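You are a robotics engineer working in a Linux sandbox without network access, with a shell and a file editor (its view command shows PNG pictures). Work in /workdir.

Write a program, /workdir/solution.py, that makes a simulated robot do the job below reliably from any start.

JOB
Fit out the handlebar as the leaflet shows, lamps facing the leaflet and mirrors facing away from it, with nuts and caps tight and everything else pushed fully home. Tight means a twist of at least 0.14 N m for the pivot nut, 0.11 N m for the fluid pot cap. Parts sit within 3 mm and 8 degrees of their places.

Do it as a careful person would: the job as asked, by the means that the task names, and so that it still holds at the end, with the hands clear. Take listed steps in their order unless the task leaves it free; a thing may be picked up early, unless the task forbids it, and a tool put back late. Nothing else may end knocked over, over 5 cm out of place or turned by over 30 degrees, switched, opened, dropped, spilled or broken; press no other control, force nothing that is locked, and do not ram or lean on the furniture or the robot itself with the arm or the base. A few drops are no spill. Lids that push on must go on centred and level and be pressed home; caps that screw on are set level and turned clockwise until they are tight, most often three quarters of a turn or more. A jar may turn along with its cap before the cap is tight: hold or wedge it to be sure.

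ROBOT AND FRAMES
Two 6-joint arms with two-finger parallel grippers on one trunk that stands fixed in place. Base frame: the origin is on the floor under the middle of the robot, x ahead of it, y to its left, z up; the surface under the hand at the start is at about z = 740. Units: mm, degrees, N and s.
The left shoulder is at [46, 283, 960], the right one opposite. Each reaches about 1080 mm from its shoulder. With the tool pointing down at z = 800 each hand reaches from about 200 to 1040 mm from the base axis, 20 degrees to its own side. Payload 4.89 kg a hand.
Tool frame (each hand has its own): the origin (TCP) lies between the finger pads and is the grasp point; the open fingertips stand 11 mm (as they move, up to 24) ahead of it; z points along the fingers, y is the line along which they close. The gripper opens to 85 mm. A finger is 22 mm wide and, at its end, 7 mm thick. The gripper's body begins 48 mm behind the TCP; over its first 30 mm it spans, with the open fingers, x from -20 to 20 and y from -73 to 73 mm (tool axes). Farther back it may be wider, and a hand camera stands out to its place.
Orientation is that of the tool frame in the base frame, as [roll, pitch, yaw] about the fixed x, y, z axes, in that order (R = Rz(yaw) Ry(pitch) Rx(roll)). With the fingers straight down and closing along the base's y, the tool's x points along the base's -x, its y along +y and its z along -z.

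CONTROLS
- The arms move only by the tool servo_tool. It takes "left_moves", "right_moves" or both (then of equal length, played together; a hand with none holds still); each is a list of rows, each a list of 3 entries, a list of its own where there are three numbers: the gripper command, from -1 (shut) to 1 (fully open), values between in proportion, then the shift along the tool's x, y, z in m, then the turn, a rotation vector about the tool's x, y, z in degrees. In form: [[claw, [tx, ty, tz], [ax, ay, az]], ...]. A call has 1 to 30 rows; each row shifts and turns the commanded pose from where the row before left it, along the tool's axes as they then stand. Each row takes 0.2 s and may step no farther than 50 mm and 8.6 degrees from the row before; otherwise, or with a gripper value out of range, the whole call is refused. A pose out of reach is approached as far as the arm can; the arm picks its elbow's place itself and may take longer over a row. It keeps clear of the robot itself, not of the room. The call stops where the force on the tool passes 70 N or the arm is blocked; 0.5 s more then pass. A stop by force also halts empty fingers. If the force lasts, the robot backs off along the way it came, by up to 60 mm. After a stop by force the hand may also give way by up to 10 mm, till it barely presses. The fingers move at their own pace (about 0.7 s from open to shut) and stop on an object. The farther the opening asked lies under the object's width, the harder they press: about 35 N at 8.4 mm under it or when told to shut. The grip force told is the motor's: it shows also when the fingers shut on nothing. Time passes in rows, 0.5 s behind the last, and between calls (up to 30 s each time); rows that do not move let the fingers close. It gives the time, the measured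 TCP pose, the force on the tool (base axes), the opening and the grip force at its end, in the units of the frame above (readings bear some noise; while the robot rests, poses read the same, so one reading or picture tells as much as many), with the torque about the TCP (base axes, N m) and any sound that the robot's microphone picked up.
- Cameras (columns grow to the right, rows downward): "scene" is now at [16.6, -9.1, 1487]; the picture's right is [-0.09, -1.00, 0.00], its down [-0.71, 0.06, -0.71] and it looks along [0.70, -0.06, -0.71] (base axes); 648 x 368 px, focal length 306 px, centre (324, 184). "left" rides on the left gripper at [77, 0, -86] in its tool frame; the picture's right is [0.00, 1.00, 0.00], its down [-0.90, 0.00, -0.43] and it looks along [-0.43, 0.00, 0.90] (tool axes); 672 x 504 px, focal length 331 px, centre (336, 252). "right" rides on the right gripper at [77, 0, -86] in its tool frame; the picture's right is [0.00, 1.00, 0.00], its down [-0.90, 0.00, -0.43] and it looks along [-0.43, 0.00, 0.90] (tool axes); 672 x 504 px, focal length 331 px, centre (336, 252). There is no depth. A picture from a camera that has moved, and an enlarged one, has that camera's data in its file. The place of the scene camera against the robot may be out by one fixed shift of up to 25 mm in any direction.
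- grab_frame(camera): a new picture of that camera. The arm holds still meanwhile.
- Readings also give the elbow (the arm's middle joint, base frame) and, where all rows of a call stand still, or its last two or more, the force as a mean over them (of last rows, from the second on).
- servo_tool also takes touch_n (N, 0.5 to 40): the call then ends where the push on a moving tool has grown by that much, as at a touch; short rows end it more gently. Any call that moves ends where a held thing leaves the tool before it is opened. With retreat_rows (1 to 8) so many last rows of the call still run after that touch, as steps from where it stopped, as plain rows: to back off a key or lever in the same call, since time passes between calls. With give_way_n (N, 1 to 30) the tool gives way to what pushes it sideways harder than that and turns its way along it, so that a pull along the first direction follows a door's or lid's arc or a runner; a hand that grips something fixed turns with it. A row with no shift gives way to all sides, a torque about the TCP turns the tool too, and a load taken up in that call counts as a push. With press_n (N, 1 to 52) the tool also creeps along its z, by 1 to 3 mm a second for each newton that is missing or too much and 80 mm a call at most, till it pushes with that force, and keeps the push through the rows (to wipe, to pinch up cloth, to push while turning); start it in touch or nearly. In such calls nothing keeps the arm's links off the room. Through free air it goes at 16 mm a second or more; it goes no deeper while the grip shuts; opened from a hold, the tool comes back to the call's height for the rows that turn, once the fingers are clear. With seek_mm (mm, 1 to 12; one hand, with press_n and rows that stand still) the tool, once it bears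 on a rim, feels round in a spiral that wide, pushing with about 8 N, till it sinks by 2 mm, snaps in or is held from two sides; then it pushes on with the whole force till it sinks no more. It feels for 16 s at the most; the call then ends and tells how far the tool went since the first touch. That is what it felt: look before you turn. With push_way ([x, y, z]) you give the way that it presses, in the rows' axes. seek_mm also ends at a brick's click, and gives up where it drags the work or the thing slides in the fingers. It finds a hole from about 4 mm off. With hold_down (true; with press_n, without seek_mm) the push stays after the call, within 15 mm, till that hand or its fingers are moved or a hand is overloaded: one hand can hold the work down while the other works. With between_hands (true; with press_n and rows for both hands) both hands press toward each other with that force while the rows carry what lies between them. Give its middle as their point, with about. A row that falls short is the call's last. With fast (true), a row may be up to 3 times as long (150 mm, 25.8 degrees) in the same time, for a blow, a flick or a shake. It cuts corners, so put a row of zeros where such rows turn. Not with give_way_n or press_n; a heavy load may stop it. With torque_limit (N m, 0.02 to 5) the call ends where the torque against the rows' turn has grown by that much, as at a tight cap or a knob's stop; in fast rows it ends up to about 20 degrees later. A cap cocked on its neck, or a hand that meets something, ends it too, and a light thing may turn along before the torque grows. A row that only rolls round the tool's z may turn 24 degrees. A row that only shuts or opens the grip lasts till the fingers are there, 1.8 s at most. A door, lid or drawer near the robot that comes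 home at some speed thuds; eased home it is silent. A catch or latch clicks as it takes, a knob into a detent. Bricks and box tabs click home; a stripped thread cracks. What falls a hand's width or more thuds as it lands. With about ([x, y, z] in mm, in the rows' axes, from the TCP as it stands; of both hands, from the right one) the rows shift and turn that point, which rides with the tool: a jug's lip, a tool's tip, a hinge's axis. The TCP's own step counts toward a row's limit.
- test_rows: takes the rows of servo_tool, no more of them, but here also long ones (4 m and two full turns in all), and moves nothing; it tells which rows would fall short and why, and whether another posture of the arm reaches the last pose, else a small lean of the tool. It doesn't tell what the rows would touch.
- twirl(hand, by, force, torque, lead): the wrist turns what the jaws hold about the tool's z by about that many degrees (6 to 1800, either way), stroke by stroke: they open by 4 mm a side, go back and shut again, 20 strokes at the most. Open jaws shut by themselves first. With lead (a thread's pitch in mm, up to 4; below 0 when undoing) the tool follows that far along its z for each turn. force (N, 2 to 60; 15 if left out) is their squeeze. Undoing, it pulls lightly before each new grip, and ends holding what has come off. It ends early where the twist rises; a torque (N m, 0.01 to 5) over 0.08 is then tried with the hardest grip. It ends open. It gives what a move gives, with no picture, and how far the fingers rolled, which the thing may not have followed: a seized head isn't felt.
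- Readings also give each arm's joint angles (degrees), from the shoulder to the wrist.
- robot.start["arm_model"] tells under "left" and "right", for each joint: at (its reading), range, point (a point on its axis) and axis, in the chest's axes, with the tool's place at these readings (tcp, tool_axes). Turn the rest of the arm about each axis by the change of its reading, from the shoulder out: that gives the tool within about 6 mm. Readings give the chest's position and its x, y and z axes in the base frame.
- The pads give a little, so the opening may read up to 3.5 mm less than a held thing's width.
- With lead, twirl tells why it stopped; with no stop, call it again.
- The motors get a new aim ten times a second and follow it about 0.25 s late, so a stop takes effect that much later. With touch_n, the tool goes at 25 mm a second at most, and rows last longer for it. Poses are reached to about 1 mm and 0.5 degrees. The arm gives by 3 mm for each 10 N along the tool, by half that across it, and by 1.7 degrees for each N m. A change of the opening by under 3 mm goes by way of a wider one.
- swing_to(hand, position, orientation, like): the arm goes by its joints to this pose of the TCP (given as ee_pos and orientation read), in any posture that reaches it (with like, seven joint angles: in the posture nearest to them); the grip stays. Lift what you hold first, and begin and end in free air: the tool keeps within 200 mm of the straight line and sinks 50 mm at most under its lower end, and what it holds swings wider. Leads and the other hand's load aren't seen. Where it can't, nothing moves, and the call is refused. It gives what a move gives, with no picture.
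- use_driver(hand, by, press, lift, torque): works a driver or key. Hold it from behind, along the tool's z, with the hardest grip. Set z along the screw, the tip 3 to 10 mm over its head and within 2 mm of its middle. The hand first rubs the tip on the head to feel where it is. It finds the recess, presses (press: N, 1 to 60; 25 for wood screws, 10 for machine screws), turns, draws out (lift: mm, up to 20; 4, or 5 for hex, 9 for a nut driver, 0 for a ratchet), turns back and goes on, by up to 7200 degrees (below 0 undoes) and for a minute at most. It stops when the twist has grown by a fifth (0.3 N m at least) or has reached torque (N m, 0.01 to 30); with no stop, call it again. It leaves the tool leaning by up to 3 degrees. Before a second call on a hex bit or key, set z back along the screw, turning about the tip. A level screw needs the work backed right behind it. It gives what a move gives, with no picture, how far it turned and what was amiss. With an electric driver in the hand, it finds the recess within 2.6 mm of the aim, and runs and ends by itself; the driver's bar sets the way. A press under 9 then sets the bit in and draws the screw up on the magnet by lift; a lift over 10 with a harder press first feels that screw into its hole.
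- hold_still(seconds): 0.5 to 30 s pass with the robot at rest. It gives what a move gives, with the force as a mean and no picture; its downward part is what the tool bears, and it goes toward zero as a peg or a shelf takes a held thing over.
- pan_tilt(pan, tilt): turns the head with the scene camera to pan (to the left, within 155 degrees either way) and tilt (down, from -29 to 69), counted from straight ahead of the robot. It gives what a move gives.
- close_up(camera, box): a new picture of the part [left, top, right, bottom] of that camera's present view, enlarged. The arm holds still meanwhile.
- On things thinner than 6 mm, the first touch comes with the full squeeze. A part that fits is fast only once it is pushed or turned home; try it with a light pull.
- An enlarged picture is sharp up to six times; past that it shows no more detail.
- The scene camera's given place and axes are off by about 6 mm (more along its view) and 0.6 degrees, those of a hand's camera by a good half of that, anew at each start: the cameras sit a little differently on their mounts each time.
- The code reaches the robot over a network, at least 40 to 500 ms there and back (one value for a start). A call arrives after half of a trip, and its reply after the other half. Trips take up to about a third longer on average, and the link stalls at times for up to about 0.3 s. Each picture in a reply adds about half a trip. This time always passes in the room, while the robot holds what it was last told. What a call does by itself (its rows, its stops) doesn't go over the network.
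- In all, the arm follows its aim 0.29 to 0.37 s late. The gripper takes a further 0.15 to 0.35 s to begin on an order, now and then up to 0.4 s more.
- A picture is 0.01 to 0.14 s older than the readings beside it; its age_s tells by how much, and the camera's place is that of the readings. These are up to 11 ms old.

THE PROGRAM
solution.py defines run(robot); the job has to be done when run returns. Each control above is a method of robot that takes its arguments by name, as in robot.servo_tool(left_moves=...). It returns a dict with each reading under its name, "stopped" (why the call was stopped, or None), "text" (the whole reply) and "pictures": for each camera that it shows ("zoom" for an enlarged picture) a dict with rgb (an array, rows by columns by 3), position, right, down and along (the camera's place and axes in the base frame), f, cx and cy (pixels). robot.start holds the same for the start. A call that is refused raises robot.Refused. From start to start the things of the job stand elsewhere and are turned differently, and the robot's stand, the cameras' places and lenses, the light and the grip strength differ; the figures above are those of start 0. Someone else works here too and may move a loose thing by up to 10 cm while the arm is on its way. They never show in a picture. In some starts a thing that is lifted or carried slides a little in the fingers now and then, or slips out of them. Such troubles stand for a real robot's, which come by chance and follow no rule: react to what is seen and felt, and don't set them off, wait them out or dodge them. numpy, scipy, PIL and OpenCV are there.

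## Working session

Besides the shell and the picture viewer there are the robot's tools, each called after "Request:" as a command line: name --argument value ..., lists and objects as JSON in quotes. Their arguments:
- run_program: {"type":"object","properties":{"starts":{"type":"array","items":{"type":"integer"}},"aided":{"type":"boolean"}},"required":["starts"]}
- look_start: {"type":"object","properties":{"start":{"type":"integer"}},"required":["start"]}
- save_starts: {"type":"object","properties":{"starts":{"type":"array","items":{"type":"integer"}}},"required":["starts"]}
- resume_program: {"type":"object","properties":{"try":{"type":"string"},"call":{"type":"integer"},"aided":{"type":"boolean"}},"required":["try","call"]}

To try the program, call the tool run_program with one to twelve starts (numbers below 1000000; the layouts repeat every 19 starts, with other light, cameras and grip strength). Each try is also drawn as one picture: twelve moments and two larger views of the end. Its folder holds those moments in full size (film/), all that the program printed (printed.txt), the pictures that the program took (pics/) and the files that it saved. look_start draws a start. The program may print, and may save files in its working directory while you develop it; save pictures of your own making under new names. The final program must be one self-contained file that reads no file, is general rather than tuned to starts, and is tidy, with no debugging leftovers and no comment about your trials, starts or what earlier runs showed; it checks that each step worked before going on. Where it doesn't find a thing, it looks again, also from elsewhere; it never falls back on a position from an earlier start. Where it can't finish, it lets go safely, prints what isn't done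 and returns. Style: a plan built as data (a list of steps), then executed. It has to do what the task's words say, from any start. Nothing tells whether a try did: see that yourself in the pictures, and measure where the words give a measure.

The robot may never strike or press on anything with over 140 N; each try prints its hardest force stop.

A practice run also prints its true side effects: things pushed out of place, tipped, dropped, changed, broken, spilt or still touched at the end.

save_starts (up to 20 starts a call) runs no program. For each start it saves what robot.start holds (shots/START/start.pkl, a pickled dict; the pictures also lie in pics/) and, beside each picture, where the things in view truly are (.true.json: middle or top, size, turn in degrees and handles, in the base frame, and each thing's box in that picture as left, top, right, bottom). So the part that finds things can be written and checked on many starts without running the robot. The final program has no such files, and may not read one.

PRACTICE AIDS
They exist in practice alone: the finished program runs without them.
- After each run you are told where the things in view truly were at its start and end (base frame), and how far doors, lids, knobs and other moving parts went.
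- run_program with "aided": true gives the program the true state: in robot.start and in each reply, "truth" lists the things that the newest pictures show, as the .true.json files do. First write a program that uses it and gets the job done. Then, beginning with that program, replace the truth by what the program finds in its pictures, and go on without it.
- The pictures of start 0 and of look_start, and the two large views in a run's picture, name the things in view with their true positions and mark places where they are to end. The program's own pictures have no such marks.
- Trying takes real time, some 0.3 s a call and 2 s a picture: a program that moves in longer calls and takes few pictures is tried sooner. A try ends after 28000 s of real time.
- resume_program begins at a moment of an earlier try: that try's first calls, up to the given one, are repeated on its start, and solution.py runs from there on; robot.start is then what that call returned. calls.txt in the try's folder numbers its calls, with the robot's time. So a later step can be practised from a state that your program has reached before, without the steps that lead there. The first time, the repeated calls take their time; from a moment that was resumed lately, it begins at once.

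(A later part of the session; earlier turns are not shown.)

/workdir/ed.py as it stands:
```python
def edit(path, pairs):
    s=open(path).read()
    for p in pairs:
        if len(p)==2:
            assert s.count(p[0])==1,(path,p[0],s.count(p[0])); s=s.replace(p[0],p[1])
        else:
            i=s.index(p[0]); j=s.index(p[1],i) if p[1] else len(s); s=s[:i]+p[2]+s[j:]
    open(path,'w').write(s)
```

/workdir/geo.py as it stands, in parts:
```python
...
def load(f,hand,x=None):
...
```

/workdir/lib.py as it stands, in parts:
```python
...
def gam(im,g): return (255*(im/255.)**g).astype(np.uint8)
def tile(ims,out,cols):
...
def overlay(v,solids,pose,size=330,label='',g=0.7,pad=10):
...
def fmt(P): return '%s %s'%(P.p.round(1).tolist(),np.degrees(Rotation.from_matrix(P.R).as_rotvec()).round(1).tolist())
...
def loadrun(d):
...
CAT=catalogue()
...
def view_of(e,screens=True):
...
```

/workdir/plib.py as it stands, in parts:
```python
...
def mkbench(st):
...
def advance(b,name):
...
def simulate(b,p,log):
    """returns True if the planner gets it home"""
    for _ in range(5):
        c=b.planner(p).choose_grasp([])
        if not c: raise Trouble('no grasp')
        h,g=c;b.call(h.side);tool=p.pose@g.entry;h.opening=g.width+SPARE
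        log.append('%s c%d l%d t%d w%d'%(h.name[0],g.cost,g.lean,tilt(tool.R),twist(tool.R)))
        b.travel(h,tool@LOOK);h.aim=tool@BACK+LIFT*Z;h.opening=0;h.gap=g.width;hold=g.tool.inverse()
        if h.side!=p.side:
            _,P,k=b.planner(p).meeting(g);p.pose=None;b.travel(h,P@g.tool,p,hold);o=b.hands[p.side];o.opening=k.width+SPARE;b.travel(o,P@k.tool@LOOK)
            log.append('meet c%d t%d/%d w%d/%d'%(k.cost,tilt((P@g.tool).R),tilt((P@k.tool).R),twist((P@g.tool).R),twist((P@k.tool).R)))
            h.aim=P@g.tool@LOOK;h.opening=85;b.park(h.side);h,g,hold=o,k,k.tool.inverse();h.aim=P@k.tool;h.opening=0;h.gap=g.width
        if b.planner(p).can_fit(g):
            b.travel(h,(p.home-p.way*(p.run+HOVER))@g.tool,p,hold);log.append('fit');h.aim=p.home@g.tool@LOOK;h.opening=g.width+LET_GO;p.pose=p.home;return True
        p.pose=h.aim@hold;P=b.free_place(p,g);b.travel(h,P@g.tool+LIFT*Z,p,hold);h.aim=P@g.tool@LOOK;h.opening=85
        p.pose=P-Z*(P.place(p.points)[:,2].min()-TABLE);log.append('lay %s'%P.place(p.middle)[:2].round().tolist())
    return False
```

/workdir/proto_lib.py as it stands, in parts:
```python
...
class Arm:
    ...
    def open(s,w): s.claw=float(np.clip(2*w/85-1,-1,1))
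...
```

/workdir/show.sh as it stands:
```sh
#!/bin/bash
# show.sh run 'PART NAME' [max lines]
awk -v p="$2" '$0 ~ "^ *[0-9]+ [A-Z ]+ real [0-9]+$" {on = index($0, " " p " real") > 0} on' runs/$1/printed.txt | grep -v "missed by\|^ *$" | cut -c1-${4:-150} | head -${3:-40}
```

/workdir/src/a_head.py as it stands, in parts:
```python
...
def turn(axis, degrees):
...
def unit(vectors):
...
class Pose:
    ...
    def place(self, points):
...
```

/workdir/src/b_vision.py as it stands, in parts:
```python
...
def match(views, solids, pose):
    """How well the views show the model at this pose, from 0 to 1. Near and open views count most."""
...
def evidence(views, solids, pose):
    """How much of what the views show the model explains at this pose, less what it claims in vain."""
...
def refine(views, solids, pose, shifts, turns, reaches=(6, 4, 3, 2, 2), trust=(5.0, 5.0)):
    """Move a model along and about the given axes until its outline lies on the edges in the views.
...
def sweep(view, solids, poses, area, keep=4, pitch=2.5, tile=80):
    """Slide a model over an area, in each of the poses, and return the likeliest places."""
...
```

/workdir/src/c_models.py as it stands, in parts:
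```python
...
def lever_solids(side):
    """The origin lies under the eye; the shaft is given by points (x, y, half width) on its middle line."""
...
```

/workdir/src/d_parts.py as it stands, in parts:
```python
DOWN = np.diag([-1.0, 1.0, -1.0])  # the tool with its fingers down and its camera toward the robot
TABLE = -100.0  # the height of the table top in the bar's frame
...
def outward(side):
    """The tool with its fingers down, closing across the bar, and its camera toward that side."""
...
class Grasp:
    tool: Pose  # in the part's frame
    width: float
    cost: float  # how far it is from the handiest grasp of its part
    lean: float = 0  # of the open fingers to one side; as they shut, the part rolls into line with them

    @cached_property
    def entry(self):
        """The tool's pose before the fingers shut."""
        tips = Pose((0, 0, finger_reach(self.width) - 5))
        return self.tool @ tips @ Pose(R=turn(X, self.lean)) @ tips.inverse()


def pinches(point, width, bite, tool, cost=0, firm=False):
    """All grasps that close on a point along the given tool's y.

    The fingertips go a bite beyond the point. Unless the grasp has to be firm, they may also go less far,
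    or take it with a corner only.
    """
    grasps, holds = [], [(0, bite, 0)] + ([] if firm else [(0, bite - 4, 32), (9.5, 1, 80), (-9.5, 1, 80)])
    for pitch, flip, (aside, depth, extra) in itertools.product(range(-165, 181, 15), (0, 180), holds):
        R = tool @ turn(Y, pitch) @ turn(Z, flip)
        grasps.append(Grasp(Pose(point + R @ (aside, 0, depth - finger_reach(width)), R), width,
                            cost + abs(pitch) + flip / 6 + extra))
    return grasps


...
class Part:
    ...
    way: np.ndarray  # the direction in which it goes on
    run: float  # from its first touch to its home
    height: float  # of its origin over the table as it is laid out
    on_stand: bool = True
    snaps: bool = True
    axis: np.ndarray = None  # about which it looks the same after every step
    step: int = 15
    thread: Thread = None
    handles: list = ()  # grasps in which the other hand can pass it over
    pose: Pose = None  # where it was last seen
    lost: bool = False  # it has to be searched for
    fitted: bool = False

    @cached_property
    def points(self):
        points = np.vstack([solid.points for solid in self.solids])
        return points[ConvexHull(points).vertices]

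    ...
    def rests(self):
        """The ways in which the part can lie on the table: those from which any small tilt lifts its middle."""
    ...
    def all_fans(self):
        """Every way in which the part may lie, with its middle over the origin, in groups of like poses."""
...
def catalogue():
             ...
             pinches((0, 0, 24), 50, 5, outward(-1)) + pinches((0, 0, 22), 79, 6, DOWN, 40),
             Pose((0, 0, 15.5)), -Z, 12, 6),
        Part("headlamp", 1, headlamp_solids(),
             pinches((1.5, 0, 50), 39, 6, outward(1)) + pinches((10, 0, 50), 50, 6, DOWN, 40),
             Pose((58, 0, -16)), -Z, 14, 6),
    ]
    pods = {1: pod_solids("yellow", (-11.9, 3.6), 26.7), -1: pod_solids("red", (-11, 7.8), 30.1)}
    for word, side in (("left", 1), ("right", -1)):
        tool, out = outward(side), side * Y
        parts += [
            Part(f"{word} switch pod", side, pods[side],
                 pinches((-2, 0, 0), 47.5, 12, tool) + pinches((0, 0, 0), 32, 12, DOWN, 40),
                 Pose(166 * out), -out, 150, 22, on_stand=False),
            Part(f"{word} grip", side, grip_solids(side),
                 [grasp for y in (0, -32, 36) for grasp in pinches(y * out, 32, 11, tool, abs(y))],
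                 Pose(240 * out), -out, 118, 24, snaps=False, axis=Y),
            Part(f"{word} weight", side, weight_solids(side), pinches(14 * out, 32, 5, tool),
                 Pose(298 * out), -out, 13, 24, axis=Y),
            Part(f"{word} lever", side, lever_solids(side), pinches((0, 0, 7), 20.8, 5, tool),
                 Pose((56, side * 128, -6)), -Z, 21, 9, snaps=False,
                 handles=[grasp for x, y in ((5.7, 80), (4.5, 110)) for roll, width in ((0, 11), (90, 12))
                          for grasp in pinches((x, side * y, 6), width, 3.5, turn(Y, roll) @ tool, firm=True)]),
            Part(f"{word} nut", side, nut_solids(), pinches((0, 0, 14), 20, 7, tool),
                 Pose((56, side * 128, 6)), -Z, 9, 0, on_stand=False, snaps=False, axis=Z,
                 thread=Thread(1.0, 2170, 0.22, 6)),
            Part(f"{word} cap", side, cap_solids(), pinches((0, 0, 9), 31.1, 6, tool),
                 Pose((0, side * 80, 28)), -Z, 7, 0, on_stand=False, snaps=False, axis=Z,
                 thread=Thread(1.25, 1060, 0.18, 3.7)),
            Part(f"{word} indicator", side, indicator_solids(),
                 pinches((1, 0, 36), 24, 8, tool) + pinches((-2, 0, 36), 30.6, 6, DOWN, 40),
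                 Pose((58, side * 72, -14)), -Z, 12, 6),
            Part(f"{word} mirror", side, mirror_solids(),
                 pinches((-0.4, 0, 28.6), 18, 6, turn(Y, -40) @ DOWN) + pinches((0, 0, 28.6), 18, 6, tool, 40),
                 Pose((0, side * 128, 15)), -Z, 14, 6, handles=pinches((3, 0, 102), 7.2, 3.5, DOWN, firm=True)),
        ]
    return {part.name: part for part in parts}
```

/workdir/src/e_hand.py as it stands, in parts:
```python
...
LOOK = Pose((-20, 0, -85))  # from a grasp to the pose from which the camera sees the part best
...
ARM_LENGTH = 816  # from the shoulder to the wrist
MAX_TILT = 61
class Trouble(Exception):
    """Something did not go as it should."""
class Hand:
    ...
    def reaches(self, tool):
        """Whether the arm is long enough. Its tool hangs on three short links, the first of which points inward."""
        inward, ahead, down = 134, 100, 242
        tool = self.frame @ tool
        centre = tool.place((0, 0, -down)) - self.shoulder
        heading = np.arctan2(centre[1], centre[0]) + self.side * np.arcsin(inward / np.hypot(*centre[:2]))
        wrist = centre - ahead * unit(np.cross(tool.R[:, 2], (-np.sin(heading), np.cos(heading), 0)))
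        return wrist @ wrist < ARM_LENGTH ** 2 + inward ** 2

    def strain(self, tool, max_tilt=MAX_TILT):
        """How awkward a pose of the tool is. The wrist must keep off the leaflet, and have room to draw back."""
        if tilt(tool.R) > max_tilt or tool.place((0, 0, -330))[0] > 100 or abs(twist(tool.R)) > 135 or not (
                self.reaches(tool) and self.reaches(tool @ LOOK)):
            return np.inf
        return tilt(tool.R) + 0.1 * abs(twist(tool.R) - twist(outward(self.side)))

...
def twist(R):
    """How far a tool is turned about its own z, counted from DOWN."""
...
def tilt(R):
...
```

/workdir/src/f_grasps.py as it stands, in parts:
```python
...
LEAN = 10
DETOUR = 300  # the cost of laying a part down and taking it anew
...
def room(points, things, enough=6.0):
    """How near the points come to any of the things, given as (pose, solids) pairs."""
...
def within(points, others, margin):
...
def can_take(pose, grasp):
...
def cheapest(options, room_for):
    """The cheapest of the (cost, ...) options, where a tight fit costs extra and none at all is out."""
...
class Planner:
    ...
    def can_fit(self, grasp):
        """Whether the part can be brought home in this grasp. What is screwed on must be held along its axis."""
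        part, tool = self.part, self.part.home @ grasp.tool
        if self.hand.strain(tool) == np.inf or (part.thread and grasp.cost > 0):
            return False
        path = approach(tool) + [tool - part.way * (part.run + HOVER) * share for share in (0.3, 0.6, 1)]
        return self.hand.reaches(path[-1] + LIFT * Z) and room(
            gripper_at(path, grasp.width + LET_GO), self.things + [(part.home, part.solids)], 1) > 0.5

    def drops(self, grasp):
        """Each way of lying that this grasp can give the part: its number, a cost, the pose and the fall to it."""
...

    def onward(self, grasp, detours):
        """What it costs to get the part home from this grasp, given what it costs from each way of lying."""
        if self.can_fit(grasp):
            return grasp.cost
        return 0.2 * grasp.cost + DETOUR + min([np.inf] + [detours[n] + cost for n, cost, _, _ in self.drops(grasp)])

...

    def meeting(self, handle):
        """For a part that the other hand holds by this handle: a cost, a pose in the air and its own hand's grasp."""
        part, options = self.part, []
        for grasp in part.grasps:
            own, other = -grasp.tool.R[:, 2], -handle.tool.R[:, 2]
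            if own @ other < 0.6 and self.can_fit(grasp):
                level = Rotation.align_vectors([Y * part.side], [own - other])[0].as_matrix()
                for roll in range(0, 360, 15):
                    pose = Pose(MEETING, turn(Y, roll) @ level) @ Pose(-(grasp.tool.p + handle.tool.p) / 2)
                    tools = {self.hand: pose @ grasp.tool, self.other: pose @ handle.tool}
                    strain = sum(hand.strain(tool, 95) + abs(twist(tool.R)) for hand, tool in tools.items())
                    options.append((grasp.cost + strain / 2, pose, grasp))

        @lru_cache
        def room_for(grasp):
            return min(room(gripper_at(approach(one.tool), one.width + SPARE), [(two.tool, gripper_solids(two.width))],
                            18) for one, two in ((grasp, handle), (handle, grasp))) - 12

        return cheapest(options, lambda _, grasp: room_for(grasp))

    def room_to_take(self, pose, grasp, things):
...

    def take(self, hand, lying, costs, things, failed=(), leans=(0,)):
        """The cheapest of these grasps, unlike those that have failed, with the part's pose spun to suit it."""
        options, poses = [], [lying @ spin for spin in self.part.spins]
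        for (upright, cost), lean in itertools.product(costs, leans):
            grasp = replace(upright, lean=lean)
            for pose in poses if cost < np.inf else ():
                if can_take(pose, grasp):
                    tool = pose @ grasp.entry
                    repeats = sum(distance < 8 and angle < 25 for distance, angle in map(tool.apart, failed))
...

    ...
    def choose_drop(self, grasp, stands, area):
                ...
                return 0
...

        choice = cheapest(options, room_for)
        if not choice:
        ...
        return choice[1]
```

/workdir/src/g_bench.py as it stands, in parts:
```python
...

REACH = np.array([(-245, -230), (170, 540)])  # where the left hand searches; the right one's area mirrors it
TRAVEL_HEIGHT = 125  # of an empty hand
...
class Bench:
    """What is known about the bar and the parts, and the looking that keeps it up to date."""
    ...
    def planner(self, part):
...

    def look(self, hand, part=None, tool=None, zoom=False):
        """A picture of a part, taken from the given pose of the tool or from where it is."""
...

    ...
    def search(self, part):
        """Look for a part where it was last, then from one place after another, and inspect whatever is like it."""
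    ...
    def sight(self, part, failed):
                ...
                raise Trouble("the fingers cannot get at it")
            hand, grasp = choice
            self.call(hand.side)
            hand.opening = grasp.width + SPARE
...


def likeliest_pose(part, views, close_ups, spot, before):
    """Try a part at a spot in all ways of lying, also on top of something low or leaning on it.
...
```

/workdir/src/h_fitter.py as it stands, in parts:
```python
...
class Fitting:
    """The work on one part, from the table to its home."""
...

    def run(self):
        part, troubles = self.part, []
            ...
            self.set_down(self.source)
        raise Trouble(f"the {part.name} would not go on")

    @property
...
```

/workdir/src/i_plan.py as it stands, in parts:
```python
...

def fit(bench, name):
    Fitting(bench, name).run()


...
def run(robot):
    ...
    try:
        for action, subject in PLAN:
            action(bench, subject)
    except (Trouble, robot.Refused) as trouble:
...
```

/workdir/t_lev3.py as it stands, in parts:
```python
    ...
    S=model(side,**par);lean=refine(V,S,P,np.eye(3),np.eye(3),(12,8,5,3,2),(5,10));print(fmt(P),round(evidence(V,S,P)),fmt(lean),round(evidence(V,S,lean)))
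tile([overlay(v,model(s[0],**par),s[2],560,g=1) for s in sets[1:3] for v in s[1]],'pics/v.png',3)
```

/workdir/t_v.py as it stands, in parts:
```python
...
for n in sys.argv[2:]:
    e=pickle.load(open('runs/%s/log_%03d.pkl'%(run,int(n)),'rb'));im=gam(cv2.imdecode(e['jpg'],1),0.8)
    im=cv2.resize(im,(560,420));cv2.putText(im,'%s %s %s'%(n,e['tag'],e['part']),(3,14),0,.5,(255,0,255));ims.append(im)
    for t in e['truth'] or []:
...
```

```bash
cd /workdir; ./show.sh 025_start29 'LEFT MIRROR' 24 150; ./show.sh 025_start22 'RIGHT MIRROR' 24 150; ./show.sh 025_start22 'LEFT INDICATOR' 60 130 | grep -v "#"; ./show.sh 025_start22 'HEADLAMP' 60 130 | grep -v "#"
```

```text
 506 LEFT MIRROR real 713
 520    #58 sight true [846.0, 340.0, 836.0] -90.0 0 minus est [-0.4, -0.1, -0.6]
 520    sighted left [105.2, 380.2, -94.0] [0.0, 0.0, -0.2] grasp cost 15.0 lean 0 w 18 tilt 25 twist 0
 528    #59 note_looks true [852.0, 340.0, 836.0] -90.0 4 minus est [4.7, 0.3, -0.5]
 528    looks 0.54 [-2.1, -0.2, 1.9] [-0.2, -1.7, 0.0]
 531    DROPPED in row 7 of 8
left mirror: dropped
 536    SEARCH left mirror
 643    inspected #72 [169.0, 292.0, -91.0] -> None down  cpu 2
 661    inspected #78 [128.0, -41.0, -91.0] -> None down  cpu 4
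left mirror: it is not to be seen
 669    SEARCH left mirror
 795    inspected #92 [177.0, 290.0, -91.0] -> None down  cpu 1
left mirror: it is not to be seen
 802    SEARCH left mirror
 930    inspected #106 [168.0, 294.0, -91.0] -> None down  cpu 2
 947    inspected #112 [126.0, -40.0, -91.0] -> None down  cpu 4
left mirror: it is not to be seen
 956    SEARCH left mirror
1082    inspected #126 [172.0, 288.0, -91.0] -> None down  cpu 1
left mirror: it is not to be seen
FAILED left mirror the left mirror would not go on
['right lever ok', 'left lever ok', 'right nut ok', 'left mirror FAILED']
1071 RIGHT MIRROR real 1501
1084    #154 sight true [846.0, -420.0, 836.0] -90.0 0 minus est [-0.6, -0.3, -0.1]
1084    sighted right [103.4, -380.4, -94.0] [0.0, 0.0, 0.8] grasp cost 0.0 lean 0 w 18 tilt 39 twist 0
1092    #155 note_looks true [846.0, -420.0, 836.0] -90.0 0 minus est [-0.2, -0.2, -0.1]
1092    looks 0.52 [-0.2, -0.2, 0.3] [-0.0, -0.5, 0.5]
1095    DROPPED in row 6 of 8
right mirror: dropped
1100    SEARCH right mirror
1125    inspected #162 [65.0, -372.0, -91.0] -> [186.9, -317.3, -88.9] [19.6, -91.2, 18.7] down [-1.0, -0.0, 0.05] cpu 4
right mirror: the fingers cannot get at it
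1125    SEARCH right mirror
1160    inspected #169 [65.0, -372.0, -91.0] -> [186.9, -317.4, -88.9] [19.6, -91.2, 18.6] down [-1.0, -0.0, 0.05] cpu 4
right mirror: the fingers cannot get at it
1160    SEARCH right mirror
1194    inspected #176 [66.0, -372.0, -91.0] -> [186.8, -317.5, -89.0] [19.6, -91.2, 18.7] down [-1.0, -0.0, 0.05] cpu 4
right mirror: the fingers cannot get at it
1194    SEARCH right mirror
1230    inspected #183 [65.0, -372.0, -91.0] -> [186.9, -317.5, -89.0] [19.6, -91.2, 18.7] down [-1.0, -0.0, 0.05] cpu 4
right mirror: the fingers cannot get at it
FAILED right mirror the right mirror would not go on
 885 LEFT INDICATOR real 1269
 895    sighted left [-81.5, 428.4, -94.0] [0.0, 0.0, -0.1] grasp cost 0.0 lean 0 w 24 tilt 0 twist 90
 903    looks 0.87 [-0.5, -0.4, -0.9] [0.5, -0.4, -0.7]
 906    DROPPED in row 7 of 8
left indicator: dropped
 910    SEARCH left indicator
 951    sighted left [-81.9, 427.6, -88.2] [-0.0, 13.6, 0.5] grasp cost 0.0 lean 0 w 24 tilt 13 twist 89
 959    looks 0.78 [-0.7, -0.3, -0.7] [0.4, -0.0, -0.6]
 962    picked gap 24.7
 971    heard snap
 971    feel [0.2, -0.8, 0.0] F [-2, 0, 1] gap 24.0 S
 972    press [0.2, -0.6, 0.0] F [-4, 0, 18] gap 24.0 
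 975    unload [0.1, -0.6, 0.0] F [0, -2, 2] gap 24.0 
 978    home? match 0.73 short 0.4
 978 HEADLAMP real 1383
 983    sighted left [-81.3, 338.2, -94.0] [0.0, 0.0, 0.1] grasp cost 0.0 lean 0 w 39 tilt 0 twist 89
 991    looks 0.77 [0.2, -0.0, -0.1] [0.1, -0.2, 0.5]
 994    DROPPED in row 5 of 8
headlamp: dropped
 999    SEARCH headlamp
1043    sighted left [-81.2, 338.8, -93.9] [0.0, 0.0, 0.1] grasp cost 0.0 lean 0 w 39 tilt 0 twist 89
1051    looks 0.78 [0.3, -0.1, -0.6] [0.2, -0.6, 0.6]
1054    picked gap 39.3
1063    heard snap
1063    feel [-0.3, -0.1, 0.6] F [0, 0, -2] gap 39.3 S
1064    press [-0.1, -0.1, 0.5] F [-3, -2, 17] gap 39.3 
1067    unload [-0.1, -0.1, 0.5] F [3, -4, 3] gap 39.3 
1071    home? match 0.68 short -0.5
```

```bash
cd /workdir; for r in 022_start58 022_start59 022_start61 024_start10 024_start25 024_start28; do for s in LEFT RIGHT; do ./show.sh $r "$s MIRROR" 8 130 | grep "sighted\|note_looks\|pick_up" | cut -c9-120 | tr '\n' ' '; echo; done; done; ls pics | head -50 | tr '\n' ' '; cat > t_v2.py <<'E'
from lib import *
import sys
ims=[]
for a in sys.argv[1:]:
    run,n=a.split(':')
    e=pickle.load(open('runs/%s/log_%03d.pkl'%(run,int(n)),'rb'));im=gam(cv2.imdecode(e['jpg'],1),0.8)
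    im=cv2.resize(im,(560,420));cv2.putText(im,'%s %s %s'%(a,e['tag'],e['part']),(3,14),0,.5,(255,0,255));ims.append(im)
tile(ims,'pics/v.png',3 if len(ims)>4 else 2)
E
python3 t_v2.py 025_start29:59 025_start29:72 025_start22:160 025_start22:190 025_start26:22 025_start26:105
```

```text
sighted [104.2, 380.4, -94.0] [0.0, 0.0, 0.5] grasp cost 0.0 tilt 39 twist 0 #87 pick_up true [846.0, 339.0, 836.0] -90.0 0 minus est [-0.4, -1.5, 0.1] 
sighted [106.0, -379.7, -94.0] [0.0, 0.0, -0.7] grasp cost 0.0 tilt 40 twist 0 #91 pick_up true [846.0, -419.0, 836.0] -90.0 0 minus est [-0.7, 0.6, -0.0] 
sighted [105.2, 379.8, -94.0] [0.0, 0.0, 0.5] grasp cost 0.0 tilt 40 twist 0 #87 pick_up true [846.0, 339.0, 836.0] -89.0 0 minus est [-0.9, -0.9, 0.2] 
sighted [106.1, -379.5, -94.0] [0.0, 0.0, 0.0] grasp cost 0.0 tilt 39 twist 0 #91 pick_up true [846.0, -418.0, 836.0] -90.0 1 minus est [-1.1, 1.6, 0.9] 
sighted [105.4, 379.7, -94.0] [0.0, 0.0, 1.1] grasp cost 0.0 tilt 40 twist -1 #91 pick_up true [846.0, 340.0, 836.0] -89.0 0 minus est [-0.3, 0.0, -0.3] 
sighted [105.4, -379.8, -94.0] [0.0, 0.0, -0.0] grasp cost 0.0 tilt 40 twist 0 #95 pick_up true [846.0, -420.0, 836.0] -90.0 0 minus est [-1.0, -0.1, 0.4] 
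sighted left [105.4, 380.5, -94.0] [0.0, 0.0, -0.2] grasp cost 0.0 tilt 40 twist 0 #216 note_looks true [846.0, 340.0, 836.0] -90.0 0 minus est [-1.4, -0.8, 0.1] 
sighted right [105.3, -379.9, -94.0] [0.0, 0.0, -0.8] grasp cost 0.0 tilt 39 twist 0 #220 note_looks true [846.0, -420.0, 836.0] -91.0 0 minus est [-0.8, 0.0, -0.3] 
sighted left [105.1, 379.8, -94.0] [0.0, 0.0, 0.8] grasp cost 0.0 tilt 40 twist 0 #302 note_looks true [846.0, 340.0, 836.0] -89.0 0 minus est [-0.2, -0.2, 0.1] 
sighted right [105.2, -379.7, -94.0] [0.0, 0.0, 0.4] grasp cost 0.0 tilt 40 twist 0 #306 note_looks true [846.0, -420.0, 836.0] -90.0 0 minus est [-0.9, 0.0, 0.1] 
sighted left [105.1, 379.9, -94.0] [0.0, 0.0, 0.4] grasp cost 0.0 tilt 40 twist 0 #244 note_looks true [846.0, 341.0, 836.0] -90.0 0 minus est [-0.5, 0.4, -0.0] 
sighted right [105.4, -380.2, -94.0] [0.0, 0.0, -0.3] grasp cost 0.0 tilt 40 twist 0 #248 note_looks true [846.0, -420.0, 836.0] -90.0 0 minus est [-1.1, 0.4, 0.7] 
hold.png home.png leaf.png t.png v.png 
```

View /workdir/pics/v.png

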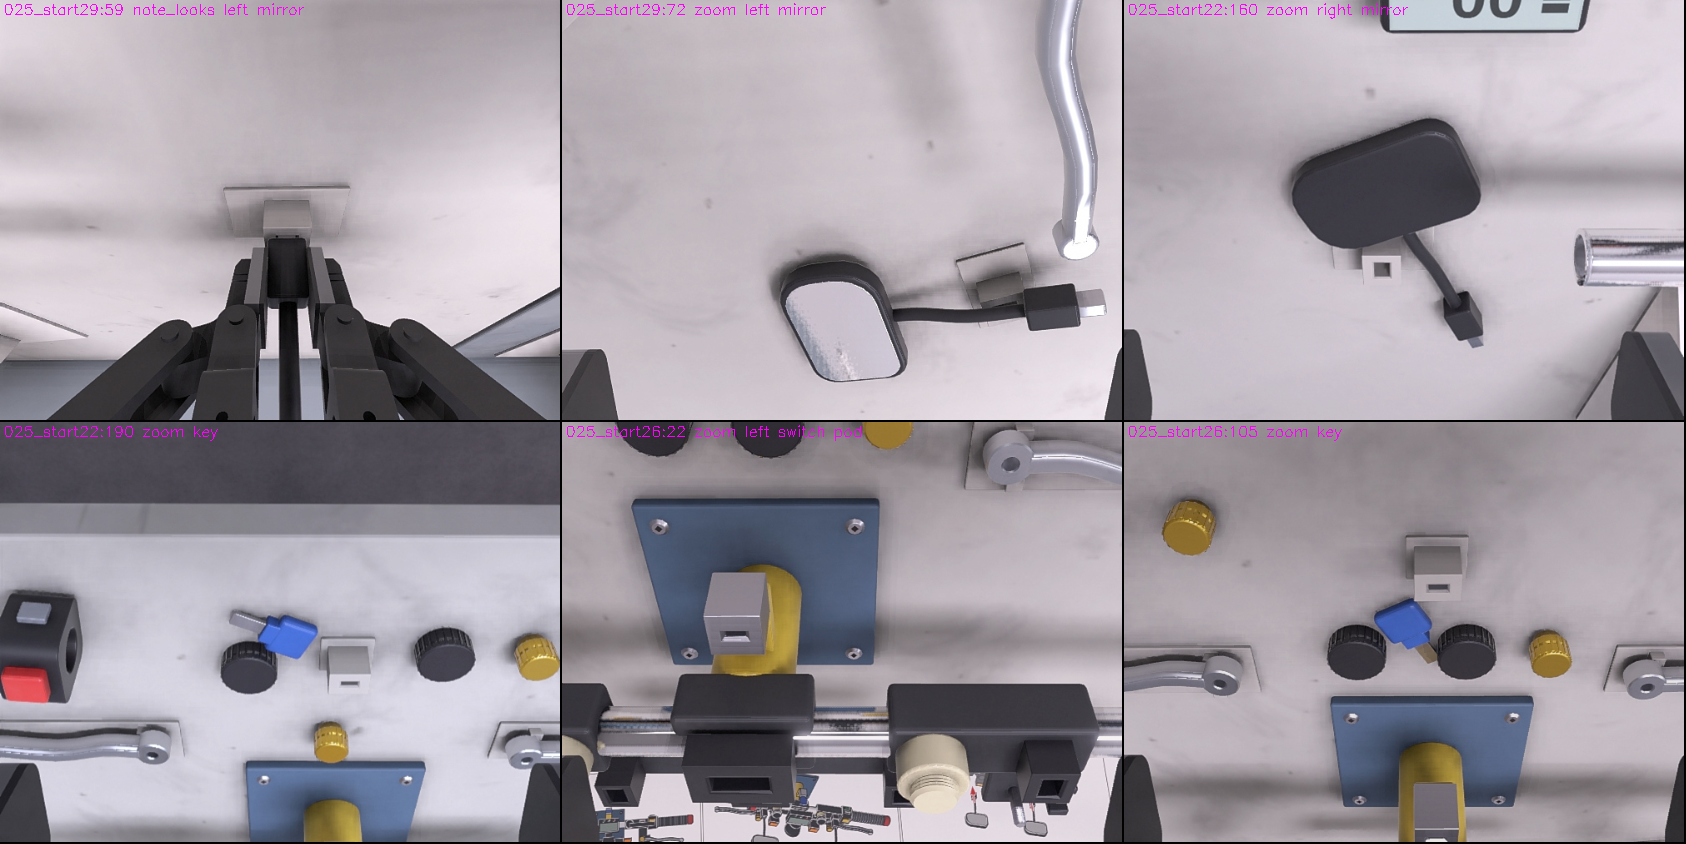

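View /workdir/pics/leaf.png

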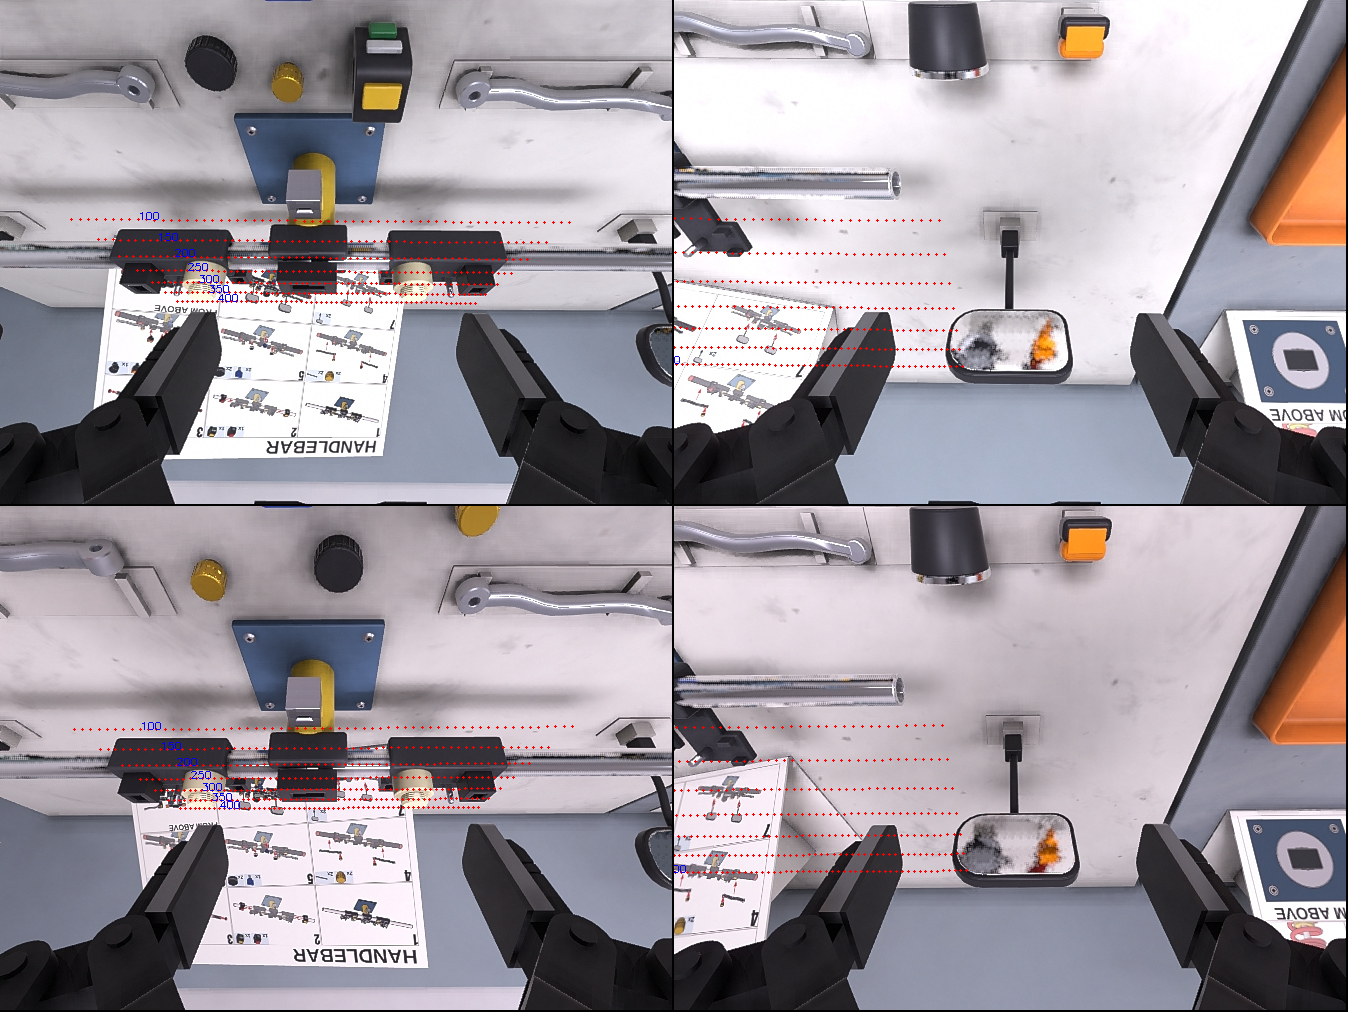

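```bash
cd /workdir; python3 - <<'E'
from ed import edit
edit('src/e_hand.py',[
('        """How awkward a pose of the tool is.','    def look(','''        """How awkward a pose of the tool is. The arm must be able to draw back from it, too."""
        if tilt(tool.R) > max_tilt or abs(twist(tool.R)) > 135 or not all(map(self.reaches, (tool, tool @ LOOK))):
            return np.inf
        return 0.8 * tilt(tool.R) + 0.1 * abs(twist(tool.R) - twist(outward(self.side)))

'''),
])
edit('src/f_grasps.py',[
('''        if self.hand.strain(tool) == np.inf or (part.thread and grasp.cost > 0):
''','''        if self.hand.strain(tool) == np.inf or grasp.handle or (part.thread and grasp.cost > 0):
'''),
('    def onward(','    def meeting(','''    def onward(self, hand, grasp, detours):
        """What it costs to get the part home from this grasp, given what it costs from each way of lying."""
        if hand is self.other:
            return DETOUR + self.meeting(grasp)[0] if grasp.handle and self.meeting(grasp) else np.inf
        if self.can_fit(grasp):
            return grasp.cost
        return DETOUR + 0.2 * grasp.cost + min([np.inf] + [detours[n] + cost for n, cost, _, _ in self.drops(grasp)])

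    @cached_property
    def usable(self):
        """For each way of lying, the grasps that the table leaves room for."""
        part = self.part
        return [[grasp for grasp in part.grasps if any(can_take(rest @ spin, grasp) for spin in part.spins)]
                for rest in part.rests]

    @cached_property
    def detours(self):
        detours = [np.inf] * len(self.usable)
        for _ in range(4):
            detours = [min([np.inf] + [self.onward(hand, grasp, detours) for grasp in grasps
                                       for hand in (self.hand, self.other)]) for grasps in self.usable]
        return detours

    def costs(self, grasps):
        """The (cost, hand, grasp) of each way to go on with one of these grasps, cheapest first."""
        costs = [(self.onward(hand, grasp, self.detours), hand, grasp)
                 for grasp in grasps for hand in (self.hand, self.other)]
        return sorted((each for each in costs if each[0] < np.inf), key=lambda each: each[0])

'''),
('    def take(','        choice = cheapest(options, room_for)','''    def take(self, lying, costs, things, failed=(), leans=(0,)):
        """The cheapest way to take the part, unlike those that have failed: cost, hand, grasp and the pose spun to suit."""
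        options, poses = [], [lying @ spin for spin in self.part.spins]
        for (cost, hand, upright), lean in itertools.product(costs, leans):
            grasp = replace(upright, lean=lean)
            for pose in (pose for pose in poses if can_take(pose, grasp)):
                tool = pose @ grasp.entry
                repeats = sum(distance < 8 and angle < 25 for distance, angle in map(tool.apart, failed))
                options.append((cost + 5 * abs(lean) + hand.strain(tool) + 25 * repeats ** 2, hand, grasp, pose))
        return cheapest(options, lambda _, grasp, pose: self.room_to_take(pose, grasp, things))

    def choose_grasp(self, failed):
        """How to take the part as it lies, if at all: best in a grasp in which it can be fitted at once."""
        part, leans = self.part, (0, LEAN, -LEAN)
        near = [grasp for grasp in part.grasps
                if any(tilt((part.pose @ spin @ grasp.tool).R) <= MAX_TILT + LEAN for spin in part.spins)]
        direct = [(grasp.cost, self.hand, grasp) for grasp in near if self.can_fit(grasp)]
        return (self.take(part.pose, direct, self.things, failed, leans)
                or self.take(part.pose, self.costs(near), self.things, failed, leans))

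    def choose_drop(self, grasp, stands, area):
        """A pose within the area in which to leave the held part, so that it can be taken better."""
        part, options = self.part, []
        spots = [np.array([x, y, 0]) for x in np.arange(*area[:, 0], 20) for y in np.arange(*area[:, 1], 20)]
        middle = np.array([-170, 0, 0])
        for number, cost, rest, fall in sorted(self.drops(grasp), key=lambda drop: self.detours[drop[0]] + drop[1])[:3]:
            costs = [each for each in self.costs(self.usable[number]) if each[0] < self.detours[number] + DETOUR / 2]
            for heading in range(0, 360, 30):
                pose = Pose(R=turn(Z, heading)) @ rest
                ahead = self.take(pose + middle, costs[:40], [])
                for spot in spots if ahead else ():
                    later, hand, next_grasp, lying = ahead
                    lying = lying - middle + spot
                    strain = self.hand.strain(pose @ grasp.tool + spot) + 0.1 * hand.strain(lying @ next_grasp.tool)
                    options.append((cost + later + strain + 0.2 * np.linalg.norm(spot - part.pose.p),
                                    pose + spot + Z * fall, lying, next_grasp))

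        def room_for(pose, lying, next_grasp):
            shadow = pose.place(part.skin) * (1, 1, 0) + Z * (TABLE + 5)
            overhead = np.vstack([shadow + Z * height for height in (0, 40, 80, 100)])
            if (not within(shadow[:, :2], area, 0).all() or room(shadow, stands, 8) < 8
                    or room(overhead, self.things, 22) < 22):
                return 0
            return min(self.room_to_take(*each, self.things + stands) for each in ((pose, grasp), (lying, next_grasp)))

'''),
])
edit('src/d_parts.py',[
('''    lean: float = 0 ''','''    handle: bool = False  # it serves only to move the part or to pass it to the other hand
    lean: float = 0 '''),
('cost=0, firm=False):','cost=0, handle=False):'),
('Unless the grasp has to be firm, they may also go less far,','Except on a thin handle, they may also go less far,'),
('([] if firm else','([] if handle else'),
('cost + abs(pitch) + flip / 6 + extra))','cost + abs(pitch) + flip / 6 + extra, handle))'),
('''    handles: list = ()  # grasps in which the other hand can pass it over
''',''),
('''            Part(f"{word} lever", side''','''            Part(f"{word} nut"''','''            Part(f"{word} lever", side, lever_solids(side), pinches((0, 0, 7), 20.8, 5, tool) + shaft,
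                 Pose((56, side * 128, -6)), -Z, 21, 9, snaps=False),
'''),
('''        tool, out = outward(side), side * Y
''','''        tool, out = outward(side), side * Y
        shaft = [grasp for x, y in ((5.7, 80), (4.5, 110)) for roll, width in ((0, 11), (90, 12))
                 for grasp in pinches((x, side * y, 6), width, 3.5, turn(Y, roll) @ tool, handle=True)]
'''),
('''pinches((0, 0, 28.6), 18, 6, tool, 40),
                 Pose((0, side * 128, 15)), -Z, 14, 6, handles=pinches((3, 0, 102), 7.2, 3.5, DOWN, firm=True)),''',
'''pinches((0, 0, 28.6), 18, 6, tool, 40)
                 + pinches((3, 0, 102), 7.2, 3.5, DOWN, handle=True), Pose((0, side * 128, 15)), -Z, 14, 6),'''),
])
edit('src/g_bench.py',[
('(170, 540)','(260, 540)'),
('            hand, grasp = choice\n','            _, hand, grasp, part.pose = choice\n'),
])
edit('src/i_plan.py',[
('def fit(','def run(','''def fit(bench, *names):
    """Fit parts whose order is free. One that fails gets another try after the rest, which may have been in its way."""
    for name in names + names[:-1]:
        if not bench.parts[name].fitted:
            Fitting(bench, name).run()
    if not all(bench.parts[name].fitted for name in names):
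        raise Trouble("a part would not go on")


PLAN = [
    (Bench.survey, 1),
    (Bench.survey, -1),
    (fit, "right switch pod", "left switch pod"),
    (fit, "left grip", "right grip"),
    (fit, "right weight", "left weight"),
    (fit, "left lever", "right lever"),
    (fit, "right nut", "left nut"),
    (fit, "key", "left cap", "right cap"),
    (fit, "display", "right indicator", "left indicator", "headlamp"),
    (fit, "left mirror", "right mirror"),
]


'''),
('''        for action, subject in PLAN:
            action(bench, subject)''','''        for action, *subjects in PLAN:
            action(bench, *subjects)'''),
])
edit('src/h_fitter.py',[('''        raise Trouble(f"the {part.name} would not go on")
''','')])
edit('plib.py',[("h,g=c;b.call","_,h,g,p.pose=c;b.call")])
E
cat > t_edge.py <<'E'
from plib import *
def rv(p,r): return Pose(p,Rotation.from_rotvec(np.radians(r)).as_matrix())
M=CAT['right mirror'];print([(-r.R[2]).round(2).tolist() for r in M.rests])
cases=[('right lever',rv([-102.9,-124.4,-89.8],[4.2,-94.5,-4.1])),('right mirror',rv([186.9,-317.3,-88.9],[19.6,-91.2,18.7]))]
for n in ('right mirror','left mirror'):
    for r in CAT[n].rests:
        if abs(r.R[2,0])>.9:
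            for h in (0,120,240): cases.append((n,Pose(np.array([105,380*CAT[n].side,0]),turn(Z,h))@Pose((-r.place((0,0,80))*(1,1,0)))@r))
for n,P in cases:
    b=mkbench(10);advance(b,n);p=b.parts[n];log=[]
    p.pose=P;t=time.time()
    try: simulate(b,p,log)
    except Trouble as e: log.append(str(e))
    print(n,P.p.round(),(-P.R[2]).round(1),log,round(time.time()-t),flush=True)
E
timeout 570 python3 t_edge.py
```

```text
[[-1.0, -0.0, 0.05], [1.0, -0.0, -0.0]]
right lever [-103. -124.  -90.] [-1.  -0.1  0.1] ['l c30 l0 t6 w89', 'meet c30 t44/44 w0/0', 'fit'] 11
right mirror [ 187. -317.  -89.] [-1.  0.  0.] ['r c90 l0 t2 w-24', 'lay [-162.0, -143.0]', 'l c135 l0 t12 w120', 'meet c15 t91/91 w0/0', 'fit'] 14
right mirror [ 185. -380.  -89.] [-1. -0.  0.] ['r c90 l0 t2 w0', 'lay [-162.0, -143.0]', 'l c135 l0 t12 w120', 'meet c15 t91/91 w0/0', 'fit'] 13
right mirror [  65. -311.  -89.] [-1. -0.  0.] ['r c90 l0 t2 w-119', 'lay [-162.0, -143.0]', 'l c135 l0 t12 w120', 'meet c15 t91/91 w0/0', 'fit'] 13
right mirror [  65. -449.  -89.] [-1. -0.  0.] ['r c120 l0 t2 w-59', 'lay [-162.0, -143.0]', 'l c135 l0 t12 w120', 'meet c15 t91/91 w0/0', 'fit'] 13
right mirror [  25. -380.  -87.] [ 1. -0. -0.] ['r c45 l0 t4 w0', 'lay [-162.0, -83.0]', 'r c15 l0 t34 w-89', 'fit'] 8
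right mirror [ 145. -449.  -87.] [ 1. -0. -0.] ['r c15 l0 t34 w-119', 'fit'] 0
right mirror [ 145. -311.  -87.] [ 1. -0. -0.] ['r c15 l0 t35 w120', 'fit'] 1
left mirror [185. 380. -89.] [-1. -0.  0.] ['l c90 l0 t2 w0', 'lay [-162.0, 157.0]', 'r c135 l0 t12 w-120', 'meet c15 t91/91 w0/0', 'fit'] 11
left mirror [ 65. 449. -89.] [-1. -0.  0.] ['l c120 l0 t2 w60', 'lay [-162.0, 157.0]', 'r c135 l0 t12 w-120', 'meet c15 t91/91 w0/0', 'fit'] 11
left mirror [ 65. 311. -89.] [-1. -0.  0.] ['l c90 l0 t2 w120', 'lay [-162.0, 157.0]', 'r c135 l0 t12 w-120', 'meet c15 t91/91 w0/0', 'fit'] 10
left mirror [ 25. 380. -87.] [ 1. -0. -0.] ['l c45 l0 t4 w0', 'lay [-162.0, 77.0]', 'l c15 l0 t34 w90', 'fit'] 8
left mirror [145. 311. -87.] [ 1. -0. -0.] ['l c15 l0 t34 w-119', 'fit'] 1
left mirror [145. 449. -87.] [ 1. -0. -0.] ['l c15 l0 t35 w120', 'fit'] 0
```

```bash
cd /workdir; python3 - <<'E'
from ed import edit
edit('src/e_hand.py',[
('        """Whether the arm is long enough.','    def strain(','''        """Whether the arm is long enough, and its wrist, which has three short links, is not folded flat."""
        inward, ahead, down = 134, 100, 242
        tool = self.frame @ tool
        centre = tool.place((0, 0, -down)) - self.shoulder
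        heading = np.arctan2(centre[1], centre[0]) + self.side * np.arcsin(inward / np.hypot(*centre[:2]))
        link = np.cross(tool.R[:, 2], (-np.sin(heading), np.cos(heading), 0))
        wrist = centre - ahead * unit(link)
        return link @ link > 0.1 and wrist @ wrist < ARM_LENGTH ** 2 + inward ** 2

'''),
])
edit('src/d_parts.py',[
('''        parts += [
            Part(f"{word} switch pod"''','''        stalk = [grasp for x, z in ((3, 102), (1.8, 78)) for grasp in pinches((x, 0, z), 7.2, 3.5, DOWN, handle=True)]
        parts += [
            Part(f"{word} switch pod"'''),
('+ pinches((3, 0, 102), 7.2, 3.5, DOWN, handle=True), Pose','+ stalk, Pose'),
])
E
timeout 570 python3 t_edge.py 2>&1 | head -4 &
cat > t_ins.py <<'E'
"""replay inspections from logs"""
from lib import *
import sys,time
for a in sys.argv[1:]:
    run,n=a.split(':');n=int(n);L={e['n']:e for e in loadrun('runs/'+run)}
    E=[L[k] for k in range(n-5,n+1) if np.array_equal(L[k]['spot'],L[n]['spot']) and L[k]['tag'] in('zoom','tour')];p=CAT[L[n]['part']]
    V=[view_of(e) for e in E if e['tag']!='zoom'];C=[view_of(e) for e in E if e['tag']=='zoom'];t=time.time()
    r=likeliest_pose(p,V,C,L[n]['spot'],Pose(*L[n]['before']))
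    tr=min([t for t in L[n]['truth'] if p.name.split()[-1][:5] in t['name']] or [None],key=lambda t:t and np.linalg.norm(L[n]['frame'].place(L[n]['spot'])-t['centre']))
    print(a,p.name,len(V),r and (fmt(r),(-r.R[2]).round(2).tolist(),L[n]['frame'].place(r.place((p.points.max(0)+p.points.min(0))/2)).round().tolist(),'m %.2f ev %d'%(match(V,p.solids,r),evidence(C,p.solids,r)),'low %.1f'%(r.place(p.points)[:,2].min()-TABLE),'room %.1f'%room(r.place(p.skin),V[0].screens)),tr and (tr['centre'],tr['yaw'],tr['tilt']),'%.0fs'%(time.time()-t),flush=True)
E
grep -h "inspected" runs/024*/printed.txt runs/025*/printed.txt | wc -l; python3 - <<'E'
import glob,re
out=[]
for d in sorted(glob.glob('/workdir/runs/02[45]*')):
    seen=[]
    for l in open(d+'/printed.txt'):
        if re.match(r' *\d+ [A-Z ]+ real',l): seen=[]
        m=re.search(r'inspected #(\d+) \[(.*?)\]',l)
        if m:
            s=[float(x) for x in m[2].split(',')]
            if all(abs(s[0]-o[0])+abs(s[1]-o[1])>20 for o in seen): seen.append(s);out.append(d.split('/')[-1]+':'+m[1])
open('/workdir/ins_cases.txt','w').write(' '.join(out));print(len(out))
E
timeout 300 python3 t_ins.py 025_start29:72 025_start26:24 025_start26:97; wait
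```

```text
212
112
025_start29:72 left mirror 3 None ([882.0, 331.0, 761.0], -93.0, 98) 2s
025_start26:24 left switch pod 3 ('[10.1, 37.3, -83.4] [73.8, 63.3, -63.4]', [0.99, -0.14, 0.01], [750.0, -5.0, 759.0], 'm 0.99 ev 25', 'low -7.4', 'room -9.3') ([552.0, -212.0, 766.0], 9.0, 90) 12s
025_start26:97 key 3 ('[-93.2, 2.0, -77.9] [116.7, 8.6, -71.8]', [0.81, -0.52, 0.26], [630.0, -53.0, 756.0], 'm 0.81 ev 33', 'low 2.5', 'room 2.4') None 5s
[[-1.0, -0.0, 0.05], [1.0, -0.0, -0.0]]
right lever [-103. -124.  -90.] [-1.  -0.1  0.1] ['l c30 l0 t6 w89', 'meet c30 t44/44 w0/0', 'fit'] 13
right mirror [ 187. -317.  -89.] [-1.  0.  0.] ['r c90 l0 t2 w-24', 'lay [-162.0, -143.0]', 'l c105 l0 t17 w120', 'the arm has no free way there'] 18
right mirror [ 185. -380.  -89.] [-1. -0.  0.] ['r c90 l0 t2 w0', 'lay [-162.0, -143.0]', 'l c105 l0 t17 w120', 'the arm has no free way there'] 17
```

```bash
cd /workdir; cat > t_dbg.py <<'E'
from plib import *
import traceback
def rv(p,r): return Pose(p,Rotation.from_rotvec(np.radians(r)).as_matrix())
b=mkbench(10);n='right mirror';advance(b,n);p=b.parts[n];log=[];p.pose=Pose((-162,-143,0),turn(Z,0))@p.rests[0]
pl=b.planner(p)
for c,h,g in pl.costs(pl.usable[0])[:12]:
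    if h is pl.other:
        _,P,k=pl.meeting(g);print(round(c),g.tool.p.round(),g.tool.R[:,2].round(1),'k',k.cost,k.tool.R[:,2].round(1),'giver',(P@g.tool).R[:,2].round(1),round(twist((P@g.tool).R)),'taker',(P@k.tool).R[:,2].round(1),round(twist((P@k.tool).R)),'mirror z',P.R[:,2].round(1))
p.pose=rv([186.9,-317.3,-88.9],[19.6,-91.2,18.7])
try: simulate(b,p,log)
except Trouble: print(traceback.format_exc().split('\n')[3:5],log)
E
timeout 300 python3 t_dbg.py &
cat > t_dbg2.py <<'E'
from lib import *
L={e['n']:e for e in loadrun('runs/025_start29')};p=CAT['left mirror'];V=[view_of(L[k]) for k in (67,69,71)];C=[view_of(L[k]) for k in (68,70,72)];spot=L[72]['spot'];ims=[]
for v in V:
    best=[]
    for fan in p.all_fans():
        for pose in sweep(v,p.solids,fan,spot[:2]+[[-30],[30]],keep=1):
            pose=refine([v],p.solids,pose,[X,Y],[Z],(4,3,2));best.append((match([v],p.solids,pose),pose))
    best.sort(key=lambda b:-b[0]);print([(round(m,2),fmt(P)) for m,P in best[:2]])
    if best:
        P=refine(V,p.solids,best[0][1],np.eye(3),np.eye(3),(16,12,8,5,3,2),(10,10));print(fmt(P),[round(match([w],p.solids,P),2) for w in V]);ims.append(overlay(v,p.solids,best[0][1],400));ims.append(overlay(v,p.solids,P,400))
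tile(ims,'pics/v.png',4)
E
python3 t_dbg2.py; wait
```

```text
[(np.float64(0.29), '[176.6, 446.9, -87.3] [70.9, 68.2, -70.9]'), (np.float64(0.25), '[176.4, 434.8, -89.1] [69.7, -72.3, 66.5]')]
[177.5, 442.0, -95.8] [62.1, 65.1, -82.2] [np.float64(0.28), np.float64(0.23), np.float64(0.22)]
[(np.float64(0.29), '[174.1, 443.9, -87.3] [69.4, 69.2, -69.4]'), (np.float64(0.25), '[194.1, 428.6, -89.1] [60.8, -77.5, 57.9]')]
[177.2, 441.9, -95.9] [62.7, 64.4, -80.9] [np.float64(0.28), np.float64(0.24), np.float64(0.22)]
[(np.float64(0.26), '[177.0, 448.9, -87.3] [71.5, 67.8, -71.5]'), (np.float64(0.25), '[175.7, 447.3, -89.1] [70.0, -72.2, 66.7]')]
[177.5, 442.2, -95.6] [62.7, 64.2, -81.2] [np.float64(0.29), np.float64(0.22), np.float64(0.21)]
409 [ 23.   0. 107.] [-1.   0.  -0.3] k 0.0 [ 0.6  0.  -0.8] giver [-0.5 -0.8  0. ] 30 taker [-0.5  0.8  0. ] -30 mirror z [ 1.  -0.3 -0. ]
445 [ 23.   0. 107.] [-1.   0.  -0.3] k 0.0 [ 0.6  0.  -0.8] giver [-0.  -0.8 -0.5] -91 taker [-0.   0.8 -0.5] -89 mirror z [ 0.  -0.3  1. ]
448 [ 24.   0. 102.] [-1.  0. -0.] k 0.0 [ 0.6  0.  -0.8] giver [-0.3 -0.9 -0.3] 64 taker [-0.3  0.9 -0.3] -64 mirror z [ 0.6 -0.4  0.7]
463 [22.  0. 83.] [-1.   0.  -0.3] k 15.0 [ 0.8  0.  -0.6] giver [-0.3 -0.9 -0.2] 53 taker [-0.3  0.9 -0.2] -53 mirror z [ 0.8 -0.2  0.6]
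476 [ 24.   0. 102.] [-1.  0. -0.] k 0.0 [ 0.6  0.  -0.8] giver [ 0.  -0.9 -0.4] -87 taker [ 0.   0.9 -0.4] -93 mirror z [-0.1 -0.4  0.9]
496 [22.  0. 83.] [-1.   0.  -0.3] k 15.0 [ 0.8  0.  -0.6] giver [ 0.  -0.9 -0.4] -87 taker [ 0.   0.9 -0.4] -93 mirror z [-0.1 -0.2  1. ]
519 [23.  0. 78.] [-1.  0. -0.] k 80.0 [ 0.6  0.  -0.8] giver [-0.3 -0.9 -0.2] 53 taker [-0.3  0.9 -0.2] -53 mirror z [ 0.7 -0.4  0.5]
552 [23.  0. 78.] [-1.  0. -0.] k 80.0 [ 0.6  0.  -0.8] giver [ 0.  -0.9 -0.4] -87 taker [ 0.   0.9 -0.4] -93 mirror z [-0.1 -0.4  0.9]
['         ~~~~~~~~^^^^^^^^^', '  File "/workdir/plib.py", line 29, in simulate'] ['r c90 l0 t2 w-24', 'lay [-162.0, -143.0]', 'l c105 l0 t17 w120']
```

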